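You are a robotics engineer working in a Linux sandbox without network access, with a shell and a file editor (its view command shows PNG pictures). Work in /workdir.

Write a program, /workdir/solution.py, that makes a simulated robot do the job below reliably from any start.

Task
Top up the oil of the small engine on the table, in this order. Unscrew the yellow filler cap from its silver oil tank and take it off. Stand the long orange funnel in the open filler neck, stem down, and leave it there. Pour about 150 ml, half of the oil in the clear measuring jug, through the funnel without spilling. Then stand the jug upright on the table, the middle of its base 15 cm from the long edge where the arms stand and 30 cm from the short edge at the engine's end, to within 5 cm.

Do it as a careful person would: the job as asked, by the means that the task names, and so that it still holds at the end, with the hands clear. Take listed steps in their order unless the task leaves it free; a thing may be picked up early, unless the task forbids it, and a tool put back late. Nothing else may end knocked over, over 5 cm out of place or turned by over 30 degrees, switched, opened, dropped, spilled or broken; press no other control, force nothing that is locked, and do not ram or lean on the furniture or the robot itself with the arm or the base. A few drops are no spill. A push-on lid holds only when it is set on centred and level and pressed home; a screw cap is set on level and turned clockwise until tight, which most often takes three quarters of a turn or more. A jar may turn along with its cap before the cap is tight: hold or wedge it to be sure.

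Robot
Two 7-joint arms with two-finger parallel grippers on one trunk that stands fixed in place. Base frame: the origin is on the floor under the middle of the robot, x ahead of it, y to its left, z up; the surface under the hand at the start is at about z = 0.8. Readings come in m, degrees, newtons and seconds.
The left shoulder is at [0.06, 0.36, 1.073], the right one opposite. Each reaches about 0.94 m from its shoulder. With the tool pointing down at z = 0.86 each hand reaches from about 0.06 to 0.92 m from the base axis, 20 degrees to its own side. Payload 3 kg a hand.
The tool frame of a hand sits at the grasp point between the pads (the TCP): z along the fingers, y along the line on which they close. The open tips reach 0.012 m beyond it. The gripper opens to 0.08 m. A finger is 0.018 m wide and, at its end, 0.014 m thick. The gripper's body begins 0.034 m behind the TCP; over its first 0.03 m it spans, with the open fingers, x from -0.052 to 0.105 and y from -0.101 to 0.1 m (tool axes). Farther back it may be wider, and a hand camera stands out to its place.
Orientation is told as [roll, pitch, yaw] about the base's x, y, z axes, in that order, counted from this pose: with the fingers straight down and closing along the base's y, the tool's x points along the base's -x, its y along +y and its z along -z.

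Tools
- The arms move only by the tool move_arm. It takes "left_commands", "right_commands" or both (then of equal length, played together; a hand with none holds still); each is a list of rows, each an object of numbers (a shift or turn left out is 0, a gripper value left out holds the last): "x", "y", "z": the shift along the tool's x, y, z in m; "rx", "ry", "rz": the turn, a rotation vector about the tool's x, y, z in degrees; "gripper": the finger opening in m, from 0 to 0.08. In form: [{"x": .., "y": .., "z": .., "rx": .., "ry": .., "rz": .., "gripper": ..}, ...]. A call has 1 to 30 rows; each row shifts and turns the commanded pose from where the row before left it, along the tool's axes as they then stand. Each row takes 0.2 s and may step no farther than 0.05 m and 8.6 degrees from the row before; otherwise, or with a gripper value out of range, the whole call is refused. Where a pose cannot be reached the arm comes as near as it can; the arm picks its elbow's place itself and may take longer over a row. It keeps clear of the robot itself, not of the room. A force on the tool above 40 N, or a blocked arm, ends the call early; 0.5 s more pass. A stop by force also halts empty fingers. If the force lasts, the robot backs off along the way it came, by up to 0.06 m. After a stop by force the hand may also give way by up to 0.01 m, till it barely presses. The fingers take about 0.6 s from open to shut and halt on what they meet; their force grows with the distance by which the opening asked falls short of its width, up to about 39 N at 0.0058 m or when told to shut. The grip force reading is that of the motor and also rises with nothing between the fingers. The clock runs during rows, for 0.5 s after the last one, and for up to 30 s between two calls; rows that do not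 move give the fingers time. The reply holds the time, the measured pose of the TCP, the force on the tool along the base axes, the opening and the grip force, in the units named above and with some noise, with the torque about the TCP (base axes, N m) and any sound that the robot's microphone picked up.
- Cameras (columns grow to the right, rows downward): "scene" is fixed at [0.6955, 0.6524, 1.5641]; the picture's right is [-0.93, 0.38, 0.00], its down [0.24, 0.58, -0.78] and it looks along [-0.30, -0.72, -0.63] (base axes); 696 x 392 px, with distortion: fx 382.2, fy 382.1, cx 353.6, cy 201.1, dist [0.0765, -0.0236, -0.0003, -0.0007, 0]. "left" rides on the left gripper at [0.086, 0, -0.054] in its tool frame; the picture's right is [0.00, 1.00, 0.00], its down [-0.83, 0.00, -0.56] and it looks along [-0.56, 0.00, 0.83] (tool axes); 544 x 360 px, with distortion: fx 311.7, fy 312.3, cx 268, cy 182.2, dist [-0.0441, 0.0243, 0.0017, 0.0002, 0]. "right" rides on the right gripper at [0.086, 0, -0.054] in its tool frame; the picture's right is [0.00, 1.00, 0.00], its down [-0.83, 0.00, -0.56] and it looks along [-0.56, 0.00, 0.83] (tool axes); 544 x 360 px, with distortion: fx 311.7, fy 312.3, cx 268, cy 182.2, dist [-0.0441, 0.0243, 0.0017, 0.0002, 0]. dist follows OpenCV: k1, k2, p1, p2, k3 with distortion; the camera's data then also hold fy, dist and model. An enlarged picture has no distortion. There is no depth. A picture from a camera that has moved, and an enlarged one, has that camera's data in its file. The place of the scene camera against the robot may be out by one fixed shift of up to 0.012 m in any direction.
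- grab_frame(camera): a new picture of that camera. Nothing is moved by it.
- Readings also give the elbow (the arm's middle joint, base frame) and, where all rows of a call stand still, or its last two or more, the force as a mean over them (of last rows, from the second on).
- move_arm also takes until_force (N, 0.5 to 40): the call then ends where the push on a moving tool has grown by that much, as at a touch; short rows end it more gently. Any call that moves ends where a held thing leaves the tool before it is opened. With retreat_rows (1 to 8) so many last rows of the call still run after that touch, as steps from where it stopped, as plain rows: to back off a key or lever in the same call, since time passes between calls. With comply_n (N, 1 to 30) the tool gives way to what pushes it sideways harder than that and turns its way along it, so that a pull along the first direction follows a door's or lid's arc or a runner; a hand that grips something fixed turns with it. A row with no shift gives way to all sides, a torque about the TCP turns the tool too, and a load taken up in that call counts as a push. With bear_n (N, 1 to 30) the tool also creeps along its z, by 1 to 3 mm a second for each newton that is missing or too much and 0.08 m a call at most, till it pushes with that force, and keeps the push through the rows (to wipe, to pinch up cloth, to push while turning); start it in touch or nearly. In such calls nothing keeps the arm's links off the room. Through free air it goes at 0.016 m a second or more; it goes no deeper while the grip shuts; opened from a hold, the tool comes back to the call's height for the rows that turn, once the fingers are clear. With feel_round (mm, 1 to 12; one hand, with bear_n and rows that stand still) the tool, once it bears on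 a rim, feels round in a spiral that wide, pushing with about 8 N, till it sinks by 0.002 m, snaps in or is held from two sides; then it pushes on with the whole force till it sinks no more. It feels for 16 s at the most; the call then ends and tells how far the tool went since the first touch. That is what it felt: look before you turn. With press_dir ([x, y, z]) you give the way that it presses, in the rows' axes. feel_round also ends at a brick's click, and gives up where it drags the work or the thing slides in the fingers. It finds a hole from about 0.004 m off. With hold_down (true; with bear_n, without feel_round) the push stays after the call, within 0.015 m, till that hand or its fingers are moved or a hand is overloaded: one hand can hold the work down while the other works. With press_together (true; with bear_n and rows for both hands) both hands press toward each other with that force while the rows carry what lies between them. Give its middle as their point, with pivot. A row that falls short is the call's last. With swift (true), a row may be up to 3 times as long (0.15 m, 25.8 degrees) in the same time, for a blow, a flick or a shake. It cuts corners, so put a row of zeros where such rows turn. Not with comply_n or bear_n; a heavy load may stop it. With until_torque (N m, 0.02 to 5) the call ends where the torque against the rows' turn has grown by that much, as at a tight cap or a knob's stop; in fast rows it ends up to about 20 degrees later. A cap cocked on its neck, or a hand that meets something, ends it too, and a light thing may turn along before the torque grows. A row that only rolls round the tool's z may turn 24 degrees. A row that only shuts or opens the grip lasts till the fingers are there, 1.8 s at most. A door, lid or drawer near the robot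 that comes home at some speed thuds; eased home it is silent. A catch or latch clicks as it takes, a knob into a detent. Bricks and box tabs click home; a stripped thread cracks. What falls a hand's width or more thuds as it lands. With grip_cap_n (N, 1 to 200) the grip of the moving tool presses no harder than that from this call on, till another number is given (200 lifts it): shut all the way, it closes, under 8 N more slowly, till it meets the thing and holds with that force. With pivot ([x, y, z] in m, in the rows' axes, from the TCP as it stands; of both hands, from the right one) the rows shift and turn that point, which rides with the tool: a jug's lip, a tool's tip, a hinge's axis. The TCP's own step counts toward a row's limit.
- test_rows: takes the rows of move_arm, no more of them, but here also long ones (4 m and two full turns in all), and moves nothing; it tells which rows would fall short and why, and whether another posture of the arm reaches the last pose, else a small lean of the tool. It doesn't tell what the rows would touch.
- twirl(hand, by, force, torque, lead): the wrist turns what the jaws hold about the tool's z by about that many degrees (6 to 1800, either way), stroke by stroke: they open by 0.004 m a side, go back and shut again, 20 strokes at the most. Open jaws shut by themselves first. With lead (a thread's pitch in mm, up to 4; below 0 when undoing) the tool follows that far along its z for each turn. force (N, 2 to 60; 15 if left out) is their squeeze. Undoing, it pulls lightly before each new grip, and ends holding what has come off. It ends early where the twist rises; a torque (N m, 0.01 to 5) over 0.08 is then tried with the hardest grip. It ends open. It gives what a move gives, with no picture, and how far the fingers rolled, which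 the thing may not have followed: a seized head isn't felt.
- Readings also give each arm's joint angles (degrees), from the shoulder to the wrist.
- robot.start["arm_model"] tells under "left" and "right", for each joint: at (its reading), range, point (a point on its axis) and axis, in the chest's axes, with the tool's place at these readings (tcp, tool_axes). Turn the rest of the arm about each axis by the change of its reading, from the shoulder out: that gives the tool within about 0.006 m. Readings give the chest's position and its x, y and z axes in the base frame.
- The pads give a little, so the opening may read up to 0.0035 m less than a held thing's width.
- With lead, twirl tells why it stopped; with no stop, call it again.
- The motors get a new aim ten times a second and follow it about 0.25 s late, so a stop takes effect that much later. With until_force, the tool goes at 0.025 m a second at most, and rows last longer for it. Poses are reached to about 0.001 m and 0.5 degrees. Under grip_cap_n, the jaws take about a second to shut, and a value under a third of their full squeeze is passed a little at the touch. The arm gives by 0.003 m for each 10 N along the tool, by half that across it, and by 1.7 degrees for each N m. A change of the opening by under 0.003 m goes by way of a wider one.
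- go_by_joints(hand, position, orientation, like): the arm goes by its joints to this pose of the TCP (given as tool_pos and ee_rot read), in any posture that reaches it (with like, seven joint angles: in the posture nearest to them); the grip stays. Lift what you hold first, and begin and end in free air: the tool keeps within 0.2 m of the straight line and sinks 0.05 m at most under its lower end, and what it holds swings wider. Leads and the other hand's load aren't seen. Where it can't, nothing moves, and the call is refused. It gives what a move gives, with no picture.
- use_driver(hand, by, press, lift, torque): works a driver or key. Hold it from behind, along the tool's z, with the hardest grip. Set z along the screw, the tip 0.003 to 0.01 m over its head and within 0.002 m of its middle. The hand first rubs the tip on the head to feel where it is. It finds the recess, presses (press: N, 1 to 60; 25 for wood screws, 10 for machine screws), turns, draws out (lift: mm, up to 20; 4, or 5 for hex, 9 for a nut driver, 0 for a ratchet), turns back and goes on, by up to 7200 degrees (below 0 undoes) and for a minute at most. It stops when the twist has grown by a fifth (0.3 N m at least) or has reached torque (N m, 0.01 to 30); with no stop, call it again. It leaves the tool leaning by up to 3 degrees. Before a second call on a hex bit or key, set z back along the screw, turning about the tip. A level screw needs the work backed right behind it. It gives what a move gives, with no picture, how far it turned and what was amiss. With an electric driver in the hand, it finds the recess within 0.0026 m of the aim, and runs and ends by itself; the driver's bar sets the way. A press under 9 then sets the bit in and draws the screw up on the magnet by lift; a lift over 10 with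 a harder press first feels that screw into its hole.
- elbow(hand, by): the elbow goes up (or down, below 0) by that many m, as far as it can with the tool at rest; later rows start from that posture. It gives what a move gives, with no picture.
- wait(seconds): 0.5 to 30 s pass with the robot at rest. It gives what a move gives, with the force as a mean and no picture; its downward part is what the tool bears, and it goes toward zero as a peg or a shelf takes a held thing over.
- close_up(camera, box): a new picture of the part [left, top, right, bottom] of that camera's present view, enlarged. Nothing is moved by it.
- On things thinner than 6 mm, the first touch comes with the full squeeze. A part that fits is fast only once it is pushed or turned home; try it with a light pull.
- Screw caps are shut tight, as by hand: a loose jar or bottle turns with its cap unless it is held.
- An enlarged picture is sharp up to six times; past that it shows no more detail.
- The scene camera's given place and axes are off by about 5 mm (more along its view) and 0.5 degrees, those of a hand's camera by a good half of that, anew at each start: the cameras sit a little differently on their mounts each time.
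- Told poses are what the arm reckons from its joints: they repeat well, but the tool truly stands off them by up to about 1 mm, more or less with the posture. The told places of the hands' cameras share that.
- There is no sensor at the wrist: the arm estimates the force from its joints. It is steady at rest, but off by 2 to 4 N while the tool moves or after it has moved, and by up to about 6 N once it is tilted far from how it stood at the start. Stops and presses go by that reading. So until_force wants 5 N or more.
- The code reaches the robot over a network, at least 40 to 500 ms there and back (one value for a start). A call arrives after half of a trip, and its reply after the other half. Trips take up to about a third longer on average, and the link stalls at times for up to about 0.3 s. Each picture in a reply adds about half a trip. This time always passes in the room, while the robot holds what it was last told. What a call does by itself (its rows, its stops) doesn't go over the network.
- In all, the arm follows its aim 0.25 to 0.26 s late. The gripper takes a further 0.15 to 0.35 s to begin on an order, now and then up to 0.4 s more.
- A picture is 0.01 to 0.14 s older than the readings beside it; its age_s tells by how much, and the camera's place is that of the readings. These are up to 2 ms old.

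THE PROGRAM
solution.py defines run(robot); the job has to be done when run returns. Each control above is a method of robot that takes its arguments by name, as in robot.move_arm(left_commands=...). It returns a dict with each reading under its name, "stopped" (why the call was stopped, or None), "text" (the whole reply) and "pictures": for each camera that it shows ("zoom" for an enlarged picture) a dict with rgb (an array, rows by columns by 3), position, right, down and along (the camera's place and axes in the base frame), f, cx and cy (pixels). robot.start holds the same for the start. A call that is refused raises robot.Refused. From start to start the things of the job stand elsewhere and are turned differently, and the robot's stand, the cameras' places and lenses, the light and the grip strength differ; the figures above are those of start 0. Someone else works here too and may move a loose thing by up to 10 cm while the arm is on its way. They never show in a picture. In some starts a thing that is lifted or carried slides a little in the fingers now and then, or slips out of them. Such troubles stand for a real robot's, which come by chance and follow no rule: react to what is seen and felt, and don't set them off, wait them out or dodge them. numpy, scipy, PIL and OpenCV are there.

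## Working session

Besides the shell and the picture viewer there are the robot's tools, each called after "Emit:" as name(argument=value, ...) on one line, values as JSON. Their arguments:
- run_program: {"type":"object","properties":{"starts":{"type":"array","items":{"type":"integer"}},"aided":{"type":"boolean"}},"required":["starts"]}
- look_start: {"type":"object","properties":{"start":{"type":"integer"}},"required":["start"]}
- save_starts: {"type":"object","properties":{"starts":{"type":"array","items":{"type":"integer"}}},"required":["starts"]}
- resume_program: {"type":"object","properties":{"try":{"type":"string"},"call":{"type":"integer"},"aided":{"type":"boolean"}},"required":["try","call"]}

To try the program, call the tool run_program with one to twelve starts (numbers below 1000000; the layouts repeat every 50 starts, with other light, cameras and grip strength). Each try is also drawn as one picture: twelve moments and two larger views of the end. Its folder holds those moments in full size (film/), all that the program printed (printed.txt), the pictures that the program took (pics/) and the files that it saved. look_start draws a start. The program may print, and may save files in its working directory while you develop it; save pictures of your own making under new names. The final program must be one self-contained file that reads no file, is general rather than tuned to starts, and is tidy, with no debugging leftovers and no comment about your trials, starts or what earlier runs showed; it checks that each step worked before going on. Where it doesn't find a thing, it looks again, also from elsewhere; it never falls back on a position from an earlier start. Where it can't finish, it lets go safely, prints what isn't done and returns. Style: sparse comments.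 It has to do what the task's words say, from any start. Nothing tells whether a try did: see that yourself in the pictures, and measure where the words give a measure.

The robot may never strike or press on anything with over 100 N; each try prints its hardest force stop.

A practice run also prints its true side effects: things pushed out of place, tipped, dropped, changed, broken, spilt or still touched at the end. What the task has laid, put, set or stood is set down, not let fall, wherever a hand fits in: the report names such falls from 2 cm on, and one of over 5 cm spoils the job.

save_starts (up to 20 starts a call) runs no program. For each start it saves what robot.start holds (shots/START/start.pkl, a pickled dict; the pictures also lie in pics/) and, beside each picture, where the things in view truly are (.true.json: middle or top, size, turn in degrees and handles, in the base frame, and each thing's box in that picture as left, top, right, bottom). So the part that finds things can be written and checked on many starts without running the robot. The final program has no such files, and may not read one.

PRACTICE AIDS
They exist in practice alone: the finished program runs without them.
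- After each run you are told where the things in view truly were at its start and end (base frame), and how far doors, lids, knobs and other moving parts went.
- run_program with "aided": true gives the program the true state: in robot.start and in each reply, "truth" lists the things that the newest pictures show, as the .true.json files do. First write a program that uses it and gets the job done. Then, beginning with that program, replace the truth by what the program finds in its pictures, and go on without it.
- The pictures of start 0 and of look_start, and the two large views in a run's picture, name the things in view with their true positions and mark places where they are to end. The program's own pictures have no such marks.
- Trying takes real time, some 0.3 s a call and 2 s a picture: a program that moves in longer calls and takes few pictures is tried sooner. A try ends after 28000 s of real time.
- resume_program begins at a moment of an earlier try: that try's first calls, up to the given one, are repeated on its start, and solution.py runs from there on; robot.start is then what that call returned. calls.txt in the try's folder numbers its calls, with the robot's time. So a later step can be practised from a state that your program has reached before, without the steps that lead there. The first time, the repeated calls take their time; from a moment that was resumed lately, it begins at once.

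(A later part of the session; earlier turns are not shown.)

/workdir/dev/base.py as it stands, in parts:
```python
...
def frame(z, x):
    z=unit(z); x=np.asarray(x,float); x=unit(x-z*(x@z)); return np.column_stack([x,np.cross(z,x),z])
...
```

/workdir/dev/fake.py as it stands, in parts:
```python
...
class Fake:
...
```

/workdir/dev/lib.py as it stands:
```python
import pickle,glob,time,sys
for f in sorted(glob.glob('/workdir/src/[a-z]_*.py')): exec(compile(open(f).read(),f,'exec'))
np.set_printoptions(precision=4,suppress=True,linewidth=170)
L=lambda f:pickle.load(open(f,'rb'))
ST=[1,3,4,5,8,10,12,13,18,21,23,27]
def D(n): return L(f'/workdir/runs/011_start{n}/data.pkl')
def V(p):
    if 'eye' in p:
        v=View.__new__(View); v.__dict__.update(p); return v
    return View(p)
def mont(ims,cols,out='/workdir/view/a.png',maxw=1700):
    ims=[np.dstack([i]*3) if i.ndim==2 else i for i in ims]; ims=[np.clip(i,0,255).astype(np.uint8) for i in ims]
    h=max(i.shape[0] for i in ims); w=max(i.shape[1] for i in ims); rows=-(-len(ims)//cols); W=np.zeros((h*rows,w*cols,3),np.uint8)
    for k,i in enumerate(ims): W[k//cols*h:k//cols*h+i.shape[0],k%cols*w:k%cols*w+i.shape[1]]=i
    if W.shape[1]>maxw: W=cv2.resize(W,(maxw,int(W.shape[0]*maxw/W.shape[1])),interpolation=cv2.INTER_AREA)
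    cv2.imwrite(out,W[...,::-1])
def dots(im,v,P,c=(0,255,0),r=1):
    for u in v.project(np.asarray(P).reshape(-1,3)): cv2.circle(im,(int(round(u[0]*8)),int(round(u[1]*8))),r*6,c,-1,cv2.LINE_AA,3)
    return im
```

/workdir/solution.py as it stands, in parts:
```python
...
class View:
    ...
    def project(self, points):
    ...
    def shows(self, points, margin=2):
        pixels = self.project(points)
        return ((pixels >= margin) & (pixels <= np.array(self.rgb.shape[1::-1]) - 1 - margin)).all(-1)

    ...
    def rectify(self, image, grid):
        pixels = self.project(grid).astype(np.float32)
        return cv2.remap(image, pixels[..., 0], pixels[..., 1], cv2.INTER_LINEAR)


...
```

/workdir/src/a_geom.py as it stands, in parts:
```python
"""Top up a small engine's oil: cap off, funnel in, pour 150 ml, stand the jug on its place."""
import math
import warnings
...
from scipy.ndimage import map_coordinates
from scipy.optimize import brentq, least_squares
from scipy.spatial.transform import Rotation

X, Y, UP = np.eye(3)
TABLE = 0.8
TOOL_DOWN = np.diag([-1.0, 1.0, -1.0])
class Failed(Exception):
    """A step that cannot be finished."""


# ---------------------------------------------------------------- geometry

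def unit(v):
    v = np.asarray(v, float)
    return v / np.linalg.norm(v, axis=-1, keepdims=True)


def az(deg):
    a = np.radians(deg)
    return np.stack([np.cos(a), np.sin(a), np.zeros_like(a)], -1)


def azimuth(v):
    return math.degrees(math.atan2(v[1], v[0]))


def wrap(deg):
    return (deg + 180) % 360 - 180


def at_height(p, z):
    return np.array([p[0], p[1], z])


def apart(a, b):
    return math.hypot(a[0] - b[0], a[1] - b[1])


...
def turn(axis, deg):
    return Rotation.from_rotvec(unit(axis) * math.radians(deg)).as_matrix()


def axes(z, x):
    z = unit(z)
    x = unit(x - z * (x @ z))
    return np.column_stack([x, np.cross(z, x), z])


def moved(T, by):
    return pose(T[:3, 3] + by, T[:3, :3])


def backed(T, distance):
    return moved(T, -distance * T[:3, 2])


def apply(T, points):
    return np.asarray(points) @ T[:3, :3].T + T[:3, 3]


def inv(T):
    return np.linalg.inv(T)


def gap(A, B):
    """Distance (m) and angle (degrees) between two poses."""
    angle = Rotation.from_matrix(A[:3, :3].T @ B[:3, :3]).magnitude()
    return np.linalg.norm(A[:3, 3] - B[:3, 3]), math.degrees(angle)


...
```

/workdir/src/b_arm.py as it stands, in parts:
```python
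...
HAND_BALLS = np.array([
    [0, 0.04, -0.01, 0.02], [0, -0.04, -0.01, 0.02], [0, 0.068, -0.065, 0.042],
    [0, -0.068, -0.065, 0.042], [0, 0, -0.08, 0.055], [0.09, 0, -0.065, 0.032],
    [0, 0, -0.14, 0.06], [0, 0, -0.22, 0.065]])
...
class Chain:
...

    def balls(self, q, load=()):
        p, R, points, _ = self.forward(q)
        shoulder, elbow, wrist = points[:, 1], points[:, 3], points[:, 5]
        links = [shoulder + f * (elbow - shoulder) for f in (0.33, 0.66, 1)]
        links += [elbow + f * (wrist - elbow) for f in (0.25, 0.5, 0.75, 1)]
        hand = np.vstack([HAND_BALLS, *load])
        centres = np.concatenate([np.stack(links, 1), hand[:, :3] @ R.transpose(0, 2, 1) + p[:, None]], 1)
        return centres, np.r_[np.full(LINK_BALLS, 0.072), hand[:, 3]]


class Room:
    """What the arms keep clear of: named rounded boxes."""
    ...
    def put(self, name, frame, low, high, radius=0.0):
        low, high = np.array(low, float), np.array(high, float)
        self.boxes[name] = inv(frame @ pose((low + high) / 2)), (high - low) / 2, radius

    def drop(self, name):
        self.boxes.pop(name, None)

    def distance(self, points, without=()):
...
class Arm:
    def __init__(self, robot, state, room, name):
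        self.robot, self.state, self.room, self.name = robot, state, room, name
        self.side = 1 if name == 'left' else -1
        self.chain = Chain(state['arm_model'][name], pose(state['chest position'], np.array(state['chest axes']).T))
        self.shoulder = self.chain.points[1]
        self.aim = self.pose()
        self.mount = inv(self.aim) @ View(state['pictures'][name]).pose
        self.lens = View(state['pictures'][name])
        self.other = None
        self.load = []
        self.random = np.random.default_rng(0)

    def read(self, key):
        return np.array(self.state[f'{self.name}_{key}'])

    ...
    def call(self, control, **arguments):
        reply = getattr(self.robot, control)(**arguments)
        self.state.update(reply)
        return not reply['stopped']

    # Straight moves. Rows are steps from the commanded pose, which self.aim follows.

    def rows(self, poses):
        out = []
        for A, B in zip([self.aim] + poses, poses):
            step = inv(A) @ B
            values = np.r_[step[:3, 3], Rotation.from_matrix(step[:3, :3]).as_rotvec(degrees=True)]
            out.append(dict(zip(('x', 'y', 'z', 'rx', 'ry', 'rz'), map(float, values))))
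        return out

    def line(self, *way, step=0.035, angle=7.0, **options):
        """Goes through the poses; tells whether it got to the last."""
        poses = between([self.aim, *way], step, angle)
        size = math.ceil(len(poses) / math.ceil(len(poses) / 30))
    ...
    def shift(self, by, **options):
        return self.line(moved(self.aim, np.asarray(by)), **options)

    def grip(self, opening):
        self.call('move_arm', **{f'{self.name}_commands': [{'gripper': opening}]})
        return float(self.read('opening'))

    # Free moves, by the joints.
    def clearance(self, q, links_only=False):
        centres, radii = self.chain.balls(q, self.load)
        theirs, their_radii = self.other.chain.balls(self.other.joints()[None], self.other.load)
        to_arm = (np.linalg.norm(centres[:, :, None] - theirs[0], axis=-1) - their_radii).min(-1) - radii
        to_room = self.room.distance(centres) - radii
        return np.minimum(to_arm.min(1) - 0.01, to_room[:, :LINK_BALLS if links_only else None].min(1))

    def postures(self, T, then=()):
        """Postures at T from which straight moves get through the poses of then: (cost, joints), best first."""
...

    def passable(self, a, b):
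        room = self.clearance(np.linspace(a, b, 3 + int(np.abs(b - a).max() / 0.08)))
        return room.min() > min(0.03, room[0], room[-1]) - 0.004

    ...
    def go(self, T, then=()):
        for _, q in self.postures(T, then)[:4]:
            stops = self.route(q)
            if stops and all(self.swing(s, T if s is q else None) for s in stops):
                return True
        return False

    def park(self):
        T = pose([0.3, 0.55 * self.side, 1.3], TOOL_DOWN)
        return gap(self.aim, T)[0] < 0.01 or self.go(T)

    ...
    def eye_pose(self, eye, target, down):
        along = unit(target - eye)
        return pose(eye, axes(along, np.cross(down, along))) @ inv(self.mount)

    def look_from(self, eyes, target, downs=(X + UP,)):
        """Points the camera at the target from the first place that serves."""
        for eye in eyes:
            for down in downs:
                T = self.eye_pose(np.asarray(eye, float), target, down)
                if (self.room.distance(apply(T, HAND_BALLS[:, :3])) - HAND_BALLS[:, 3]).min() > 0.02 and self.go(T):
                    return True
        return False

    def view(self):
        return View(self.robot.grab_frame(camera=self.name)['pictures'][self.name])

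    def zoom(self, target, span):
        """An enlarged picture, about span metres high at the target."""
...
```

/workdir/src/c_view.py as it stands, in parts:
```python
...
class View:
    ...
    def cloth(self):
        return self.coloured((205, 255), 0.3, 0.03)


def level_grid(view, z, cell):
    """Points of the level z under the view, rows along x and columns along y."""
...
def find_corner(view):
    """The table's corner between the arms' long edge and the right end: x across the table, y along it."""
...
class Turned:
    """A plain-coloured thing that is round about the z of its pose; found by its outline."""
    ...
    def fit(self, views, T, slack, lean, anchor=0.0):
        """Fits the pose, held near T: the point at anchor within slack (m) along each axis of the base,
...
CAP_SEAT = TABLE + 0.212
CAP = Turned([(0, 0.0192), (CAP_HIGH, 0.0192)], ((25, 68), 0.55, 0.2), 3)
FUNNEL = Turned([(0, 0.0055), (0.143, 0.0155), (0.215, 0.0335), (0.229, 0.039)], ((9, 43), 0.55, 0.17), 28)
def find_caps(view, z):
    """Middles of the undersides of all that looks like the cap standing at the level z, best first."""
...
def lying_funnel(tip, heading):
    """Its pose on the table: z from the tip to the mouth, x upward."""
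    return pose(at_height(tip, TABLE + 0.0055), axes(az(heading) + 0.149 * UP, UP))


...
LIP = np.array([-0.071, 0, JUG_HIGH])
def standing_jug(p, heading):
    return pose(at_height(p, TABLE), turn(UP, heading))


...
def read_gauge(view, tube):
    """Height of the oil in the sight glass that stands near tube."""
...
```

```bash
cd /workdir && python3 - <<'E'
import re
s=open('src/a_geom.py').read()
s=s.replace('''    """A step that cannot be finished."""
''','''    """A step that cannot be finished."""


class Dropped(Exception):
    """What a hand held has left it."""
''')
s=s.replace("from scipy.optimize import brentq, least_squares\n","")
s=s.replace('''def axes(z, x):''','''def turn_onto(a, b):
    return Rotation.align_vectors([b], [a])[0].as_matrix()


def axes(z, x):''')
open('src/a_geom.py','w').write(s)

s=open('src/b_arm.py').read()
s=s.replace('''    def balls(self, q, load=()):''','''    def balls(self, q, hand):''').replace('''        hand = np.vstack([HAND_BALLS, *load])
''','')
s=s.replace('''        self.other = None
        self.load = []
''','''        self.other = None
        self.thing, self.held, self.width = None, None, 0.0
''')
s=s.replace('''        self.state.update(reply)
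        return not reply['stopped']
''','''        self.state.update(reply)
        if self.thing and self.read('opening') < 0.4 * self.width:
            self.aim = self.pose()
            raise Dropped
        return not reply['stopped']

    def hand(self):
        """Balls round the hand and what it holds."""
        if not self.thing:
            return HAND_BALLS
        return np.vstack([HAND_BALLS, np.c_[apply(self.held, self.thing.balls[:, :3]), self.thing.balls[:, 3]]])

    def carrying(self, T):
        """The tool's pose that puts what it holds at T."""
        return T @ inv(self.held)
''')
s=s.replace('''    def grip(self, opening):
        self.call('move_arm', **{f'{self.name}_commands': [{'gripper': opening}]})
        return float(self.read('opening'))
''','''    def open(self, opening):
        self.thing = None
        self.call('move_arm', **{f'{self.name}_commands': [{'gripper': opening}]})

    def shut_on(self, thing, held):
        """Tells whether the fingers stopped at the thing's width."""
        self.open(0.0)
        self.width, self.held = float(self.read('opening')), held
        if thing.widths[0] < self.width < thing.widths[1]:
            self.thing = thing
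        return self.thing is not None
''')
s=s.replace("self.chain.balls(q, self.load)","self.chain.balls(q, self.hand())").replace("self.other.load)","self.other.hand())")
s=s.replace('''    def passable(self, a, b):''','''    def effort(self, T, then=()):
        found = self.postures(T, then)
        return found[0][0] if found else math.inf

    def passable(self, a, b):''')
a=s.index('    def look_from('); b=s.index('    def view(')
s=s[:a]+'''    def look_from(self, eyes, target, downs):
        """Points the camera at the target from the place that comes easiest; earlier ones are preferred."""
        poses = [self.eye_pose(eye, target, down) for eye in eyes for down in downs]
        efforts = [self.effort(T) + i / len(poses)
                   if (self.room.distance(apply(T, HAND_BALLS[:, :3])) - HAND_BALLS[:, 3]).min() > 0.02 else math.inf
                   for i, T in enumerate(poses)]
        return any(self.go(poses[i]) for i in np.argsort(efforts)[:3] if efforts[i] < math.inf)

'''+s[b:]
open('src/b_arm.py','w').write(s)
E
cat > src/d_things.py <<'E'


class Floor:
    """Where a view shows the bare cloth; what the thing itself hides counts as bare."""
    CELL = 0.004
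    HAND = np.array([[x, y, -0.034] for x in (-0.03, 0, 0.03) for y in np.linspace(-0.1, 0.1, 11)]
                    + [[0.086, y, -0.04] for y in (-0.02, 0, 0.02)])

    def __init__(self, view, thing=None):
        bare = cv2.morphologyEx(view.cloth(), cv2.MORPH_CLOSE, np.ones((3, 3)))
        if thing and thing.pose is not None:
            for centre, radius in zip(apply(thing.pose, thing.balls[:, :3]), thing.balls[:, 3]):
                pixels = radius * view.f[0] / max((centre - view.eye) @ view.pose[:3, 2], 0.1)
                cv2.circle(bare, tuple(map(int, view.project(centre))), int(pixels) + 3, 1, cv2.FILLED)
        grid = level_grid(view, TABLE, self.CELL)
        bare = np.pad(view.rectify(bare, grid) & view.shows(grid), 1)
        self.origin = grid[0, 0, :2] - self.CELL
        self.margins = cv2.distanceTransform(bare, cv2.DIST_L2, 5) * self.CELL

    def margin(self, points):
        return map_coordinates(self.margins, ((points[:, :2] - self.origin) / self.CELL).T, order=1)

    def crowding(self, T):
        """How much of the hand at T would be low over something."""
        points = apply(T, self.HAND)
        return (np.maximum(0, TABLE + 0.08 - points[:, 2]) * (self.margin(points) < 0.005)).sum()


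# ---------------------------------------------------------------- the loose things

class Thing:
    """pose is where it was last seen; grasps, balls and box are in its own frame."""
    pose = None

    def __init__(self, room):
        self.room = room

    def is_at(self, T):
        self.pose = T
        if T is None:
            self.room.drop(self.name)
        else:
            self.room.put(self.name, T, *self.box)


class Cap(Thing):
    name, opening, widths, stand_off = 'cap', 0.058, (0.033, 0.043), 0.1
    balls = np.array([[0, 0, 0.009, 0.022]])
    box = [0, 0, 0], [0, 0, 0], 0.022
    grasps = [pose([0, 0, 0.014], turn(UP, yaw) @ TOOL_DOWN) for yaw in (0, 45, -45, 90)]

    @staticmethod
    def resting(p, heading):
        return pose(at_height(p, TABLE), turn(UP, heading))

    @staticmethod
    def find(view):
        found = find_caps(view, TABLE)
        return pose(found[0]) if found else None


class Funnel(Thing):
    name, opening, widths, stand_off = 'funnel', 0.048, (0.025, 0.035), 0.16
    balls = np.array([[0, 0, s, r + 0.005] for s, r in zip(FUNNEL.s[1::2], FUNNEL.r[1::2])])
    box = [0, 0, 0.03], [0, 0, 0.21], 0.04
    grasps = [backed(pose([0, 0, 0.13], turn(UP, roll) @ axes(-X, -UP)), 0.003) for roll in (20, 0, -20)]
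    resting = staticmethod(lying_funnel)
    find = staticmethod(find_lying_funnel)


class Jug(Thing):
    name, opening, widths, stand_off = 'jug', 0.035, (0.0012, 0.007), 0.13
    balls = np.array([[0, 0, 0.03, 0.058], [0, 0, 0.075, 0.062], [0, 0, 0.125, 0.072],
                      [0.085, 0, 0.06, 0.025], [0.085, 0, 0.11, 0.025]])
    box = [0, 0, 0], [0.03, 0, 0.085], 0.08
    # One finger inside and one outside the wall, beside the handle.
    grasps = [pose(R=turn(UP, 34)) @ pose([0.056, 0, 0.119], turn(Y, 3.4) @ axes(-UP, Y))]
    resting = staticmethod(standing_jug)
    find = staticmethod(find_jug)


def tilted_jug(lip, heading, tilt):
    R = turn(UP, heading) @ turn(Y, -tilt)
    return pose(lip - R @ LIP, R)


def outflow(tilts, onset, poured):
    """Oil (ml) that has left the jug after rows at these tilts, if it starts to run at the tilt onset."""
    for tilt in np.repeat(tilts, 4):
        over = np.clip(tilt - onset, 0, 25)
        poured += 0.05 * 5.19 * (max(0.0, 21.83 * over - 0.426 * over ** 2 - poured) / 30) ** 1.76
    return poured
E
cat > src/e_job.py <<'E'


# ---------------------------------------------------------------- the job

NECK_TOP = TABLE + 0.227
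FUNNEL_SEAT = TABLE + 0.152
SIGHT_GLASS = np.array([-0.063, 0.0355, -0.32 + 0.2])
ML_PER_M = 10400
WANTED = 150
REST_TILT = 50
EASY = 5.0


class Job:
    def __init__(self, robot):
        state = dict(robot.start)
        self.room = Room()
        self.left, self.right = (Arm(robot, state, self.room, name) for name in ('left', 'right'))
        self.left.other, self.right.other = self.right, self.left
        self.cap, self.funnel, self.jug = Cap(self.room), Funnel(self.room), Jug(self.room)
        self.neck = self.goal = None
        self.posts = []
        self.poured = 0.0

    # Looking about.

    def overviews(self):
        for x, y in ((0, 0), (-0.07, -0.17), (0.04, 0.17)):
            for ahead, target in ((0.38, 0.38), (0.52, 0.75)):
                for arm in (self.right, self.left):
                    eye = np.array([ahead + x, 0.25 * arm.side + y, TABLE + 0.62])
                    sight = [eye], np.array([target + x, eye[1], TABLE]), [X + UP]
                    if arm.look_from(*sight) or arm.other.park() and arm.look_from(*sight):
                        yield arm.view()

    def search(self, find, name):
        for view in self.overviews():
            found = find(view)
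            if found is not None:
                return found
        raise Failed(f'the {name} is not to be seen')

    def look_down(self, target, height=0.5):
        """Brings a hand's camera over the target; gives the arm."""
        for arm in (self.right, self.left):
            out = unit(at_height(target - arm.shoulder, 0))
            eyes = [target + height * UP - back * out for back in (0.04, 0.14, 0.24)]
            if arm.other.park() and arm.look_from(eyes, target, [out + UP]):
                return arm
        raise Failed('no camera gets over the place')

    def look_at(self, thing):
        """Finds the thing on the table anew; gives the floor round it."""
        for _ in range(3):
            if thing.pose is None:
                thing.is_at(self.search(thing.find, thing.name))
            view = self.look_down(at_height(apply(thing.pose, thing.balls[:, :3]).mean(0), TABLE)).view()
            thing.is_at(thing.find(view))
            if thing.pose is not None:
                return Floor(view, thing)
        raise Failed(f'the {thing.name} is not to be seen')

    def survey(self):
        self.room.put('engine', pose(), [0.55, -2, 0], [2, 2, TABLE + 0.4])
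        corner, caps = None, []
        for count, view in enumerate(self.overviews(), 1):
            corner = find_corner(view) if corner is None else corner
            for thing in (self.jug, self.funnel):
                if thing.pose is None:
                    thing.is_at(thing.find(view))
            caps += find_caps(view, CAP_SEAT)
            while count >= 4 and caps and self.neck is None:
                self.neck = self.seated_cap(caps.pop(0))
            if corner is not None and self.neck is not None:
                break
        else:
            raise Failed('the filler cap is not to be seen' if self.neck is None else "the table's corner is not to be seen")
        self.goal = apply(corner, [0.15, 0.3, 0])
        base = pose(at_height(self.neck, TABLE))
        self.room.put('engine', base, [0.07, -0.25, 0], [0.3, 0.12, 0.39])
        self.room.put('tank', base, [-0.1, -0.28, 0], [0.07, 0.08, 0.2])
        self.room.put('neck', base, [0, 0, 0], [0, 0, 0.21], 0.02)
        self.right.park()
        self.posts = [self.take_post(sides) for sides in ((145, 135, 155), (95, 105))]
        self.left.park()

    def seated_cap(self, guess):
        """The middle of the cap's underside if it sits on the neck near guess, by an enlarged picture."""
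        T, share = CAP.fit([self.look_down(guess, 0.36).zoom(guess, 0.12)], pose(guess), (0.02, 0.02, 1e-4), (0.05, 0.05))
        return T[:3, 3] if share > 0.75 and apart(T[:3, 3], guess) < 0.025 else None

    def take_post(self, sides):
        """A pose from which the left camera watches the neck, and where the neck seems to be from there."""
        eyes = [self.neck + reach * az(side) + 0.09 * UP for side in sides for reach in (0.36, 0.3)]
        if self.left.look_from(eyes, self.neck, [UP, -UP]):
            T, share = CAP.fit([self.left.zoom(self.neck, 0.1)], pose(self.neck), (0.008, 0.008, 0.008), (0.05, 0.05))
            if share > 0.7:
                return self.left.aim, T[:3, 3]
        raise Failed('the filler neck cannot be watched')

    def watch(self, post, target, span):
        T, seeming = post
        if gap(self.left.aim, T)[0] > 1e-4 and not self.left.go(T):
            raise Failed('the filler neck cannot be watched')
        view = self.left.zoom(target, span)
        view.eye += self.neck - seeming
        return view

    # Picking up and setting down.

    def places(self, thing, floor, wish, reach, headings):
        """Resting poses near the wish, those nearest and with most room first."""
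        steps = np.linspace(-reach, reach, 9)
        found = []
        for dx, dy, heading in itertools.product(steps, steps, headings):
            T = thing.resting(wish + [dx, dy, 0], heading)
            centres = apply(T, thing.balls[:, :3])
            margin = np.minimum(floor.margin(centres), self.room.distance(centres, ('table', 'clutter', thing.name)))
            if math.hypot(dx, dy) <= reach:
                found.append((math.hypot(dx, dy) + 10 * max(0, 0.02 - (margin - thing.balls[:, 3]).min()), T))
        return [T for _, T in sorted(found, key=lambda f: f[0])]

    def plan(self, arm, thing, T, floor, ways):
        """The easiest grasp of the thing resting at T, with the way on from it: effort, grasp, way."""
        crowding = [floor.crowding(T @ grasp) for grasp in thing.grasps]
        plans = [(grasp, [T @ grasp, moved(T @ grasp, 0.1 * UP)] + [P @ grasp for P in way])
                 for grasp, c in zip(thing.grasps, crowding) if c < min(crowding) + 0.03 for way in ways]
        return min(((arm.effort(backed(way[0], thing.stand_off), way), grasp, way) for grasp, way in plans),
                   key=lambda plan: plan[0])

    def take(self, arm, thing, grasp, way):
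        """Looks once more from near by and grips the thing; tells whether it holds it."""
        arm.open(thing.opening)
        if not arm.go(backed(way[0], thing.stand_off), way):
            return False
        expected = thing.pose
        thing.is_at(thing.find(arm.view()))
        if thing.pose is not None and (np.array(gap(expected, thing.pose)) < (0.03, 15)).all():
            T = thing.pose @ grasp
            if (arm.line(backed(T, thing.stand_off), backed(T, 0.06), step=0.02)
                    and arm.line(T, until_force=8) and arm.shut_on(thing, inv(grasp))):
                self.room.drop(thing.name)
                return True
            arm.open(thing.opening)
            arm.line(backed(arm.aim, thing.stand_off), step=0.02)
        return False

    def set_down(self, arm, places):
        """Sets what the hand holds on the first of the places where it gets down to the table."""
        thing = arm.thing
        for place in places:
            T = arm.carrying(place)
            if arm.line(moved(T, max(0.1, arm.aim[2, 3] - T[2, 3]) * UP), moved(T, 0.03 * UP), step=0.025, angle=6):
                arm.line(moved(T, -0.025 * UP), step=0.003, until_force=7)
                if arm.pose()[2, 3] < T[2, 3] + 0.008:
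                    break
            if place is not places[-1]:
                arm.shift(0.1 * UP, step=0.02)
        thing.is_at(arm.pose() @ arm.held)
        arm.open(thing.opening)
        arm.line(backed(arm.aim, thing.stand_off), step=0.02)

    def recover(self):
        """After a drop: the hand opens and rises, and the thing counts as lost."""
        for arm in (self.left, self.right):
            if arm.thing:
                print(f'The {arm.thing.name} slipped out of the hand.')
                arm.thing.is_at(None)
                arm.open(0.08)
                arm.shift(max(0.03, TABLE + 0.3 - arm.aim[2, 3]) * UP)

    def fetch(self, thing, ways, handier):
        """Ends with the right hand shut on the thing. If it rests awkwardly it is first moved to a handier place."""
        for _ in range(8):
            floor = self.look_at(thing)
            self.left.park()
            effort, grasp, way = self.plan(self.right, thing, thing.pose, floor, ways)
            if effort > EASY and self.move_aside(thing, floor, ways, handier(floor)):
                continue
            self.left.park()
            if effort < math.inf and self.take(self.right, thing, grasp, way):
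                return
        raise Failed(f'the {thing.name} cannot be picked up')

    def move_aside(self, thing, floor, ways, places):
        """Tells whether it tried."""
        self.right.park()
        good = (T for T in places if self.plan(self.right, thing, T, floor, ways)[0] < EASY - 1)
        options = [(*self.plan(arm, thing, thing.pose, floor, [[moved(T, 0.1 * UP), T]]), arm, T)
                   for T in itertools.islice(good, 8) for arm in (self.right, self.left)]
        options = [(effort + 0.1 * i + 10 * floor.crowding(way[-1]), grasp, way, arm, T)
                   for i, (effort, grasp, way, arm, T) in enumerate(options) if effort < math.inf]
        if not options:
            return False
        _, grasp, way, arm, T = min(options, key=lambda option: option[0])
        if self.take(arm, thing, grasp, way):
            start = thing.pose
            arm.shift(0.1 * UP, step=0.015)
            self.set_down(arm, [T, start])
        return True

    # The cap.

    def take_cap_off(self):
        wish = at_height(self.neck, TABLE) + [-0.16, 0.14, 0]
        floor = Floor(self.look_down(wish).view())
        places = [T for T in self.places(self.cap, floor, wish, 0.1, (0, 40)) if apart(T[:3, 3], self.goal) > 0.17]
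        places = sorted(places[:30], key=lambda T: round(floor.crowding(T @ Cap.grasps[0]), 1))[:4]
        for _ in range(4):
            try:
                if self.unscrew():
                    self.right.shift([-0.08, 0, 0.05])
                    self.set_down(self.right, places)
            except Dropped:
                self.recover()
            if self.seated_cap(self.neck) is None:
                return
        raise Failed('the cap does not come off')

    def unscrew(self):
        """Tells whether the hand has lifted the cap off."""
        arm = self.right

        def hold(yaw, rise=0.0):
            return pose(self.neck + (0.012 + rise) * UP, turn(UP, yaw) @ turn(Y, -15) @ TOOL_DOWN)

        arm.open(Cap.opening)
        if not arm.go(backed(hold(0), Cap.stand_off), [hold(-30), hold(30)]):
            return False
        T, share = CAP.fit([arm.view()], pose(self.neck), (0.01, 0.01, 1e-4), (0.05, 0.05))
        if share > 0.7:
            self.neck = at_height(T[:3, 3], CAP_SEAT)
        if arm.line(backed(hold(-30), 0.04), step=0.02) and arm.line(hold(-30), until_force=8):
            for _ in range(16):
                if not arm.shut_on(self.cap, inv(hold(0)) @ pose(self.neck)):
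                    break
                across = arm.aim[:3, 1]
                self.neck = self.neck + across * (across @ (arm.pose() - arm.aim)[:3, 3])
                arm.line(hold(30))
                level = arm.pose()[2, 3]
                arm.line(hold(30, 0.004))
                if arm.pose()[2, 3] > level + 0.002 and arm.line(hold(30, 0.04), step=0.01, until_force=12):
                    return True
                arm.line(hold(30))
                arm.open(Cap.opening)
                arm.line(hold(-30))
        arm.open(Cap.opening)
        arm.line(backed(arm.aim, Cap.stand_off))
        return False

    # The funnel.

    def stand_funnel(self):
        def handier(floor):
            tip, heading = self.funnel.pose[:3, 3], azimuth(self.funnel.pose[:3, 2])
            wish = at_height(tip + 0.1 * unit(self.right.shoulder - tip), TABLE)
            return [T for T in self.places(self.funnel, floor, wish, 0.12, heading + np.array([0, -25, 25]))[:60]]

        for _ in range(5):
            try:
                self.fetch(self.funnel, [[]], handier)
                start = self.funnel.pose
                self.right.line(backed(self.right.aim, 0.05), moved(backed(self.right.aim, 0.05), 0.15 * UP), step=0.02)
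                if not self.insert():
                    self.left.park()
                    self.right.go(moved(self.right.carrying(start), 0.2 * UP), [self.right.carrying(start)])
                    self.set_down(self.right, [start])
                elif self.funnel_stands():
                    self.left.park()
                    return
            except Dropped:
                self.recover()
        raise Failed('the funnel does not stand in the neck')

    def see_funnel(self, T, posts):
        """Its pose near T as the left camera sees it, or None."""
        views = [self.watch(post, apply(T, [0, 0, 0.115]), 0.3) for post in posts]
        T, share = FUNNEL.fit(views, T, (0.01, 0.01, 0.02), (8, 8), anchor=0.13)
        return T if share > 0.5 else None

    def insert(self):
        """Tells whether it has let go of the funnel in the neck."""
        arm = self.right

        def upright(heading, z, aside=(0, 0, 0)):
            R = axes(az(heading), -UP)
            R = turn_onto(R @ arm.held[:3, 2], UP) @ R
            return pose(at_height(self.neck + aside, z) - R @ arm.held[:3, 3], R)

        def way(heading):
            return upright(heading, NECK_TOP + 0.08, -0.1 * X), [upright(heading, NECK_TOP + 0.04), upright(heading, FUNNEL_SEAT)]

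        heading = min((55, 45, 65, 35), key=lambda h: arm.effort(*way(h)) + abs(h - 55) / 20)
        if not arm.go(*way(heading)):
            return False
        for attempt in range(4):
            arm.line(upright(heading, NECK_TOP + 0.04), step=0.02)
            seen = self.see_funnel(arm.pose() @ arm.held, self.posts[::-1] if attempt % 2 == 0 else self.posts)
            if seen is None:
                break
            arm.held = inv(arm.aim) @ seen
            arm.line(upright(heading, NECK_TOP + 0.015), step=0.015)
            arm.line(upright(heading, FUNNEL_SEAT - 0.015), step=0.005, until_force=7)
            if (arm.pose() @ arm.held)[2, 3] < FUNNEL_SEAT + 0.012:
                arm.open(0.07)
                arm.line(backed(arm.aim, 0.09), step=0.015)
                return True
        arm.line(way(heading)[1][0], way(heading)[0], step=0.02)
        return False

    def funnel_stands(self, posts=None):
        T = self.see_funnel(pose(at_height(self.neck, FUNNEL_SEAT)), posts or self.posts)
        stands = T is not None and apart(apply(T, [0, 0, 0.075]), self.neck) < 0.008 and T[2, 3] < FUNNEL_SEAT + 0.02
        self.funnel.is_at(T if stands else None)
        return stands

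    # The jug.

    def pouring_way(self, heading):
        """The jug's poses from beside the engine to over the funnel."""
        mouth = apply(self.funnel.pose, [0, 0, FUNNEL.length])
        lip = mouth + 0.032 * UP + 0.01 * az(heading)
        return [tilted_jug(mouth + [-0.33, 0.1, -0.03], heading, 0),
                tilted_jug(lip + 0.15 * az(135) + 0.03 * UP, heading, 42),
                tilted_jug(lip + 0.025 * UP, heading, REST_TILT),
                tilted_jug(lip, heading, REST_TILT), tilted_jug(lip, heading, 75)]

    def pour_oil(self):
        ways = [self.pouring_way(heading) for heading in (45, 35, 55, 65)]

        def handier(floor):
            here, heading = self.jug.pose[:3, 3], azimuth(self.jug.pose[:3, 0])
            headings = sorted(range(-45, 181, 45), key=lambda h: abs(wrap(h - heading)))
            return self.places(self.jug, floor, here, 0.12, headings)[::1][:80]

        self.fetch(self.jug, ways, handier)
        arm = self.right
        arm.shift(0.1 * UP, step=0.015)
        way = min(ways, key=lambda way: arm.effort(arm.aim, [arm.carrying(T) for T in way]))
        self.way = way
        if not (arm.line(arm.carrying(way[0]), step=0.025, angle=5)
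                and arm.line(*map(arm.carrying, way[1:4]), step=0.015, angle=2.5)):
            raise Failed('the jug does not get over the funnel')
        self.dose(apply(way[3], LIP), azimuth(way[0][:3, 0]))
        self.left.park()
        arm.line(*map(arm.carrying, way[2::-1]), step=0.02, angle=4)

    def gauge(self):
        tube = self.neck + SIGHT_GLASS
        return read_gauge(self.watch(self.posts[0], tube, 0.1), tube)

    def dose(self, lip, heading):
        """Pours in portions; the sight glass tells what each one gave."""
        arm, onset = self.right, 59.85

        def pulse(tilt):
            ramp = np.linspace(REST_TILT, tilt, 7)
            return np.r_[ramp[1:], np.full(14, tilt), ramp[-2::-1]]

        empty = self.gauge()
        for share in (0.65, 1, 1, 1):
            if self.poured > WANTED - 8:
                break
            tilts = pulse(min(np.arange(55, 82, 0.1), key=lambda t: abs(outflow(pulse(t), onset, self.poured) - share * WANTED)))
            arm.line(*(arm.carrying(tilted_jug(lip, heading, tilt)) for tilt in tilts))
            arm.call('wait', seconds=1.5)
            level = self.gauge()
            if level is not None and empty is not None:
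                onset = min(onset + np.arange(-6, 6, 0.1),
                            key=lambda o: abs(outflow(tilts, o, self.poured) - (level - empty) * ML_PER_M))
            self.poured = outflow(tilts, onset, self.poured)
            print('pulse', max(tilts), empty, level, onset, self.poured)

    def stand_jug(self):
        arm = self.right
        places = [standing_jug(self.goal, heading) for heading in range(-45, 136, 15)]
        places.sort(key=lambda T: arm.effort(arm.aim, [moved(arm.carrying(T), 0.15 * UP), arm.carrying(T)]))
        self.set_down(arm, places[:3])
        self.look_at(self.jug)
        print('jug', self.jug.pose[:3, 3], self.goal)

    def withdraw(self):
        for arm in (self.left, self.right):
            arm.park()


def run(robot):
    job = Job(robot)
    steps = [('finding the engine', job.survey), ('taking the cap off', job.take_cap_off),
             ('standing the funnel in the neck', job.stand_funnel), ('pouring the oil', job.pour_oil),
             ('standing the jug on its place', job.stand_jug)]
    for i, (_, step) in enumerate(steps):
        try:
            step()
        except (Failed, robot.Refused) as why:
            print(f"Not done ({why}): {', '.join(name for name, _ in steps[i:])}.")
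            break
    job.withdraw()
E
sed -i 's/^import math$/import itertools\nimport math/' src/a_geom.py
cat > dev/hooks.py <<'E'


# ---- dev hooks
import pickle
np.set_printoptions(precision=4,suppress=True,linewidth=200)
NOFLOW=__NOFLOW__
TR={}; LOG=[]
def _truth(o):
    t=o.get('truth')
    if t is None: return {}
    return {x['name']:x for x in (t['things'] if isinstance(t,dict) else t)}
class Spy:
    def __init__(s,r): s._r=r; s.start=r.start; s.Refused=r.Refused; s.t=0; s.n=0; s.st=dict(r.start); s.tag=''; s.job=None
    def __getattr__(s,name):
        f=getattr(s._r,name)
        def g(**k):
            s.n+=1
            try: o=f(**k)
            except s._r.Refused as e:
                print('  REFUSED',s.n,name,str(e)[:150]); raise
            s.t=o.get('time',s.t); s.st.update(o); tr=_truth(o); TR.update(tr)
            if o.get('stopped') and not ('until_force' in k and 'force on the tool' in o['stopped']): print('  stop',s.n,round(s.t,1),s.tag,name,o['stopped'][:160])
            if 'sound' in o.get('text','').lower() or 'heard' in o.get('text','').lower(): print('  snd',s.n,[l for l in o['text'].split('\n') if 'sound' in l.lower() or 'heard' in l.lower()])
            e=dict(n=s.n,name=name,tag=s.tag,args=k,truth=tr,st={a:b for a,b in s.st.items() if a not in('pictures','arm_model','truth','text')},text=o.get('text'))
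            if name in('grab_frame','close_up'): e['pic']=list(o['pictures'].values())[0]
            if s.job: e['held']=s.job.right.held; e['neck']=s.job.neck; e['aim']=s.job.right.aim
            LOG.append(e)
            return o
        return g
SPY=None
def _wrap(cls,name,show=None):
    f=getattr(cls,name)
    def g(self,*a,**k):
        old=SPY.tag; SPY.tag=name; n0=SPY.n
        if isinstance(self,Job): SPY.job=self
        try: r=f(self,*a,**k)
        finally: SPY.tag=old
        if show: print(f'{n0}-{SPY.n} t={SPY.t:.0f} {name}',show(self,r,*a))
        return r
    setattr(cls,name,g)
def _p(T): return None if T is None else (T[:3,3].round(4),round(azimuth(T[:3,0] if T[2,2]>0.9 else T[:3,2])))
_wrap(Job,'survey',lambda j,r:(j.neck,j.goal,_p(j.jug.pose),_p(j.funnel.pose)))
_wrap(Job,'unscrew',lambda j,r:(r,j.neck))
_wrap(Job,'take',lambda j,r,arm,th,*a:(r,arm.name,th.name,_p(th.pose),arm.width))
_wrap(Job,'set_down',lambda j,r,arm,pl:(arm.name,_p(pl[0]),arm.pose()[:3,3]))
_wrap(Job,'move_aside',lambda j,r,*a:r)
_wrap(Job,'see_funnel',lambda j,r,T,*a:None if r is None else ((r[:3,3]-T[:3,3])*1000).round(1).tolist()+[round(math.degrees(math.acos(min(1,r[2,2]))),1)])
_wrap(Job,'insert',lambda j,r:(r,j.right.pose()[2,3]))
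for _n in('gauge','look_at','seated_cap','take_post','dose','stand_jug','pour_oil','take_cap_off','stand_funnel'): _wrap(Job,_n)
if NOFLOW:
    def _dose(self,lip,heading):
        print('gauge',self.gauge()); self.right.view(); self.right.call('wait',seconds=5); self.right.view(); self.poured=150
    Job.dose=_dose
_line=Arm.line
def _l(self,*way,**k):
    r=_line(self,*way,**k)
    if not r and 'until_force' not in k: print('  short',SPY.n,SPY.tag,self.name,np.round(gap(self.pose(),way[-1]),3),self.read('joint angles'))
    if self.thing and PEEK and 'until_force' not in k and SPY.tag!='unscrew': self.view()
    return r
Arm.line=_l
PEEK=__PEEK__
_run=run
def run(robot):
    global SPY
    SPY=Spy(robot)
    try: _run(SPY)
    finally:
        print('end',SPY.n,SPY.t)
        if __SAVE__: pickle.dump(LOG,open('log.pkl','wb'))
E
cat > build.sh <<'E'
#!/bin/bash
# usage: build.sh final | dev NOFLOW PEEK
cd /workdir
cat src/[a-z]_*.py > solution.py
if [ "$1" = dev ]; then sed -e "s/__NOFLOW__/$2/; s/__PEEK__/$3/; s/__SAVE__/1/" dev/hooks.py >> solution.py; fi
python3 -m py_compile solution.py && wc -l solution.py
E
chmod +x build.sh; ./build.sh dev 1 1
```

```text
1249 solution.py
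```

```bash
cd /workdir && wc -l src/*.py && cat > dev/smoke.py <<'E'
exec(open('/workdir/dev/lib.py').read()); exec(open('/workdir/dev/fake.py').read())
import sys
class F2(Fake):
    def move_arm(s,left_commands=None,right_commands=None,**k):
        h='left' if left_commands else 'right'; rows=left_commands or right_commands
        if 'gripper' in rows[0] and rows[0]['gripper']==0: rows=[dict(gripper=s.w)]
        o=Fake.move_arm(s,**{h+'_commands':rows}); return o
    def wait(s,seconds): return dict(s.st)
def go(n,jug=None,verbose=True):
    r=F2(n); T={t['name']:t for t in r.start['truth']}; cap=np.array(T['oil filler cap']['centre']); neck=at_height(cap,CAP_SEAT)
    j=T['measuring jug']; J=standing_jug(np.array(j['centre'])-0.0155*az(j['yaw']),j['yaw']) if jug is None else jug(neck)
    job=Job(r); W=dict(jug=J,funnel=lying_funnel(neck+[-0.221,0.35,0],28))
    g=globals(); g['find_corner']=lambda v:pose(at_height(neck+[-0.525,-0.28,0],TABLE)); g['find_caps']=lambda v,z:[neck]
    job.jug.find=lambda v:W['jug']; job.funnel.find=lambda v:W['funnel']
    Turned.fit=lambda s,views,T,*a,**k:(T,1.0)
    st=dict(off=False); job.seated_cap=lambda g_:None if st['off'] else neck
    Floor.margin=lambda s,p:np.full(len(p),0.2); g['read_gauge']=lambda v,t:None
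    so=Arm.__dict__.get('_so',Arm.shut_on); Arm._so=so
    def shut(s,th,held):
        r.w=np.mean(th.widths); st['off']=True; return so(s,th,held)
    Arm.shut_on=shut
    sd=job.set_down
    def set_down(arm,pl):
        th=arm.thing; sd(arm,pl); W[th.name]=pl[0]; th.is_at(pl[0]); print('   set',arm.name,th.name,pl[0][:3,3],round(azimuth(pl[0][:3,0 if th.name!='funnel' else 2])))
    job.set_down=set_down
    pl=job.plan
    def plan(arm,th,T,fl,ways):
        o=pl(arm,th,T,fl,ways)
        if T is th.pose and (len(ways)>1 or not ways[0]): print('   plan',th.name,T[:3,3],round(azimuth(T[:3,0])),round(o[0],1))
        return o
    job.plan=plan
    t=time.time()
    for f in (job.survey,job.take_cap_off,job.stand_funnel,job.pour_oil,job.stand_jug,job.withdraw):
        try: f()
        except Failed as e: print('   FAILED',f.__name__,e); break
    print(n,neck,'moves',r.moves,round(time.time()-t,1))
if __name__=='__main__':
    for n in map(int,sys.argv[1:]): go(n)
E
python3 dev/smoke.py 0 3 12 2>&1 | grep -v pulse
```

```text
  106 src/a_geom.py
  283 src/b_arm.py
  301 src/c_view.py
   92 src/d_things.py
  398 src/e_job.py
 1180 total
   set right cap [ 0.54 -0.03  0.8 ] 0
   plan funnel [0.479  0.18   0.8055] -152 0.3
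   plan jug [0.3402 0.0979 0.8   ] 122 0.4
   set right jug [ 0.325 -0.15   0.8  ] 0
jug [ 0.325 -0.15   0.8  ] [ 0.325 -0.15   0.8  ]
0 [ 0.7   -0.17   1.012] moves 25 2.6
   set right cap [ 0.64 -0.03  0.8 ] 0
   plan funnel [0.579  0.18   0.8055] -152 inf
   set left funnel [0.5137 0.1121 0.8055] 28
   plan funnel [0.5137 0.1121 0.8055] -152 1.4
   plan jug [ 0.4977 -0.0209  0.8   ] 145 2.1
   set right jug [ 0.425 -0.15   0.8  ] 75
jug [ 0.425 -0.15   0.8  ] [ 0.425 -0.15   0.8  ]
3 [ 0.8   -0.17   1.012] moves 30 5.1
   set right cap [0.54 0.07 0.8 ] 0
   plan funnel [0.479  0.28   0.8055] -152 inf
   set left funnel [0.4273 0.201  0.8055] 28
   plan funnel [0.4273 0.201  0.8055] -152 0.8
   plan jug [0.318 0.059 0.8  ] -15 3.6
   set right jug [ 0.325 -0.05   0.8  ] 45
jug [ 0.325 -0.05   0.8  ] [ 0.325 -0.05   0.8  ]
12 [ 0.7   -0.07   1.012] moves 30 4.8
```

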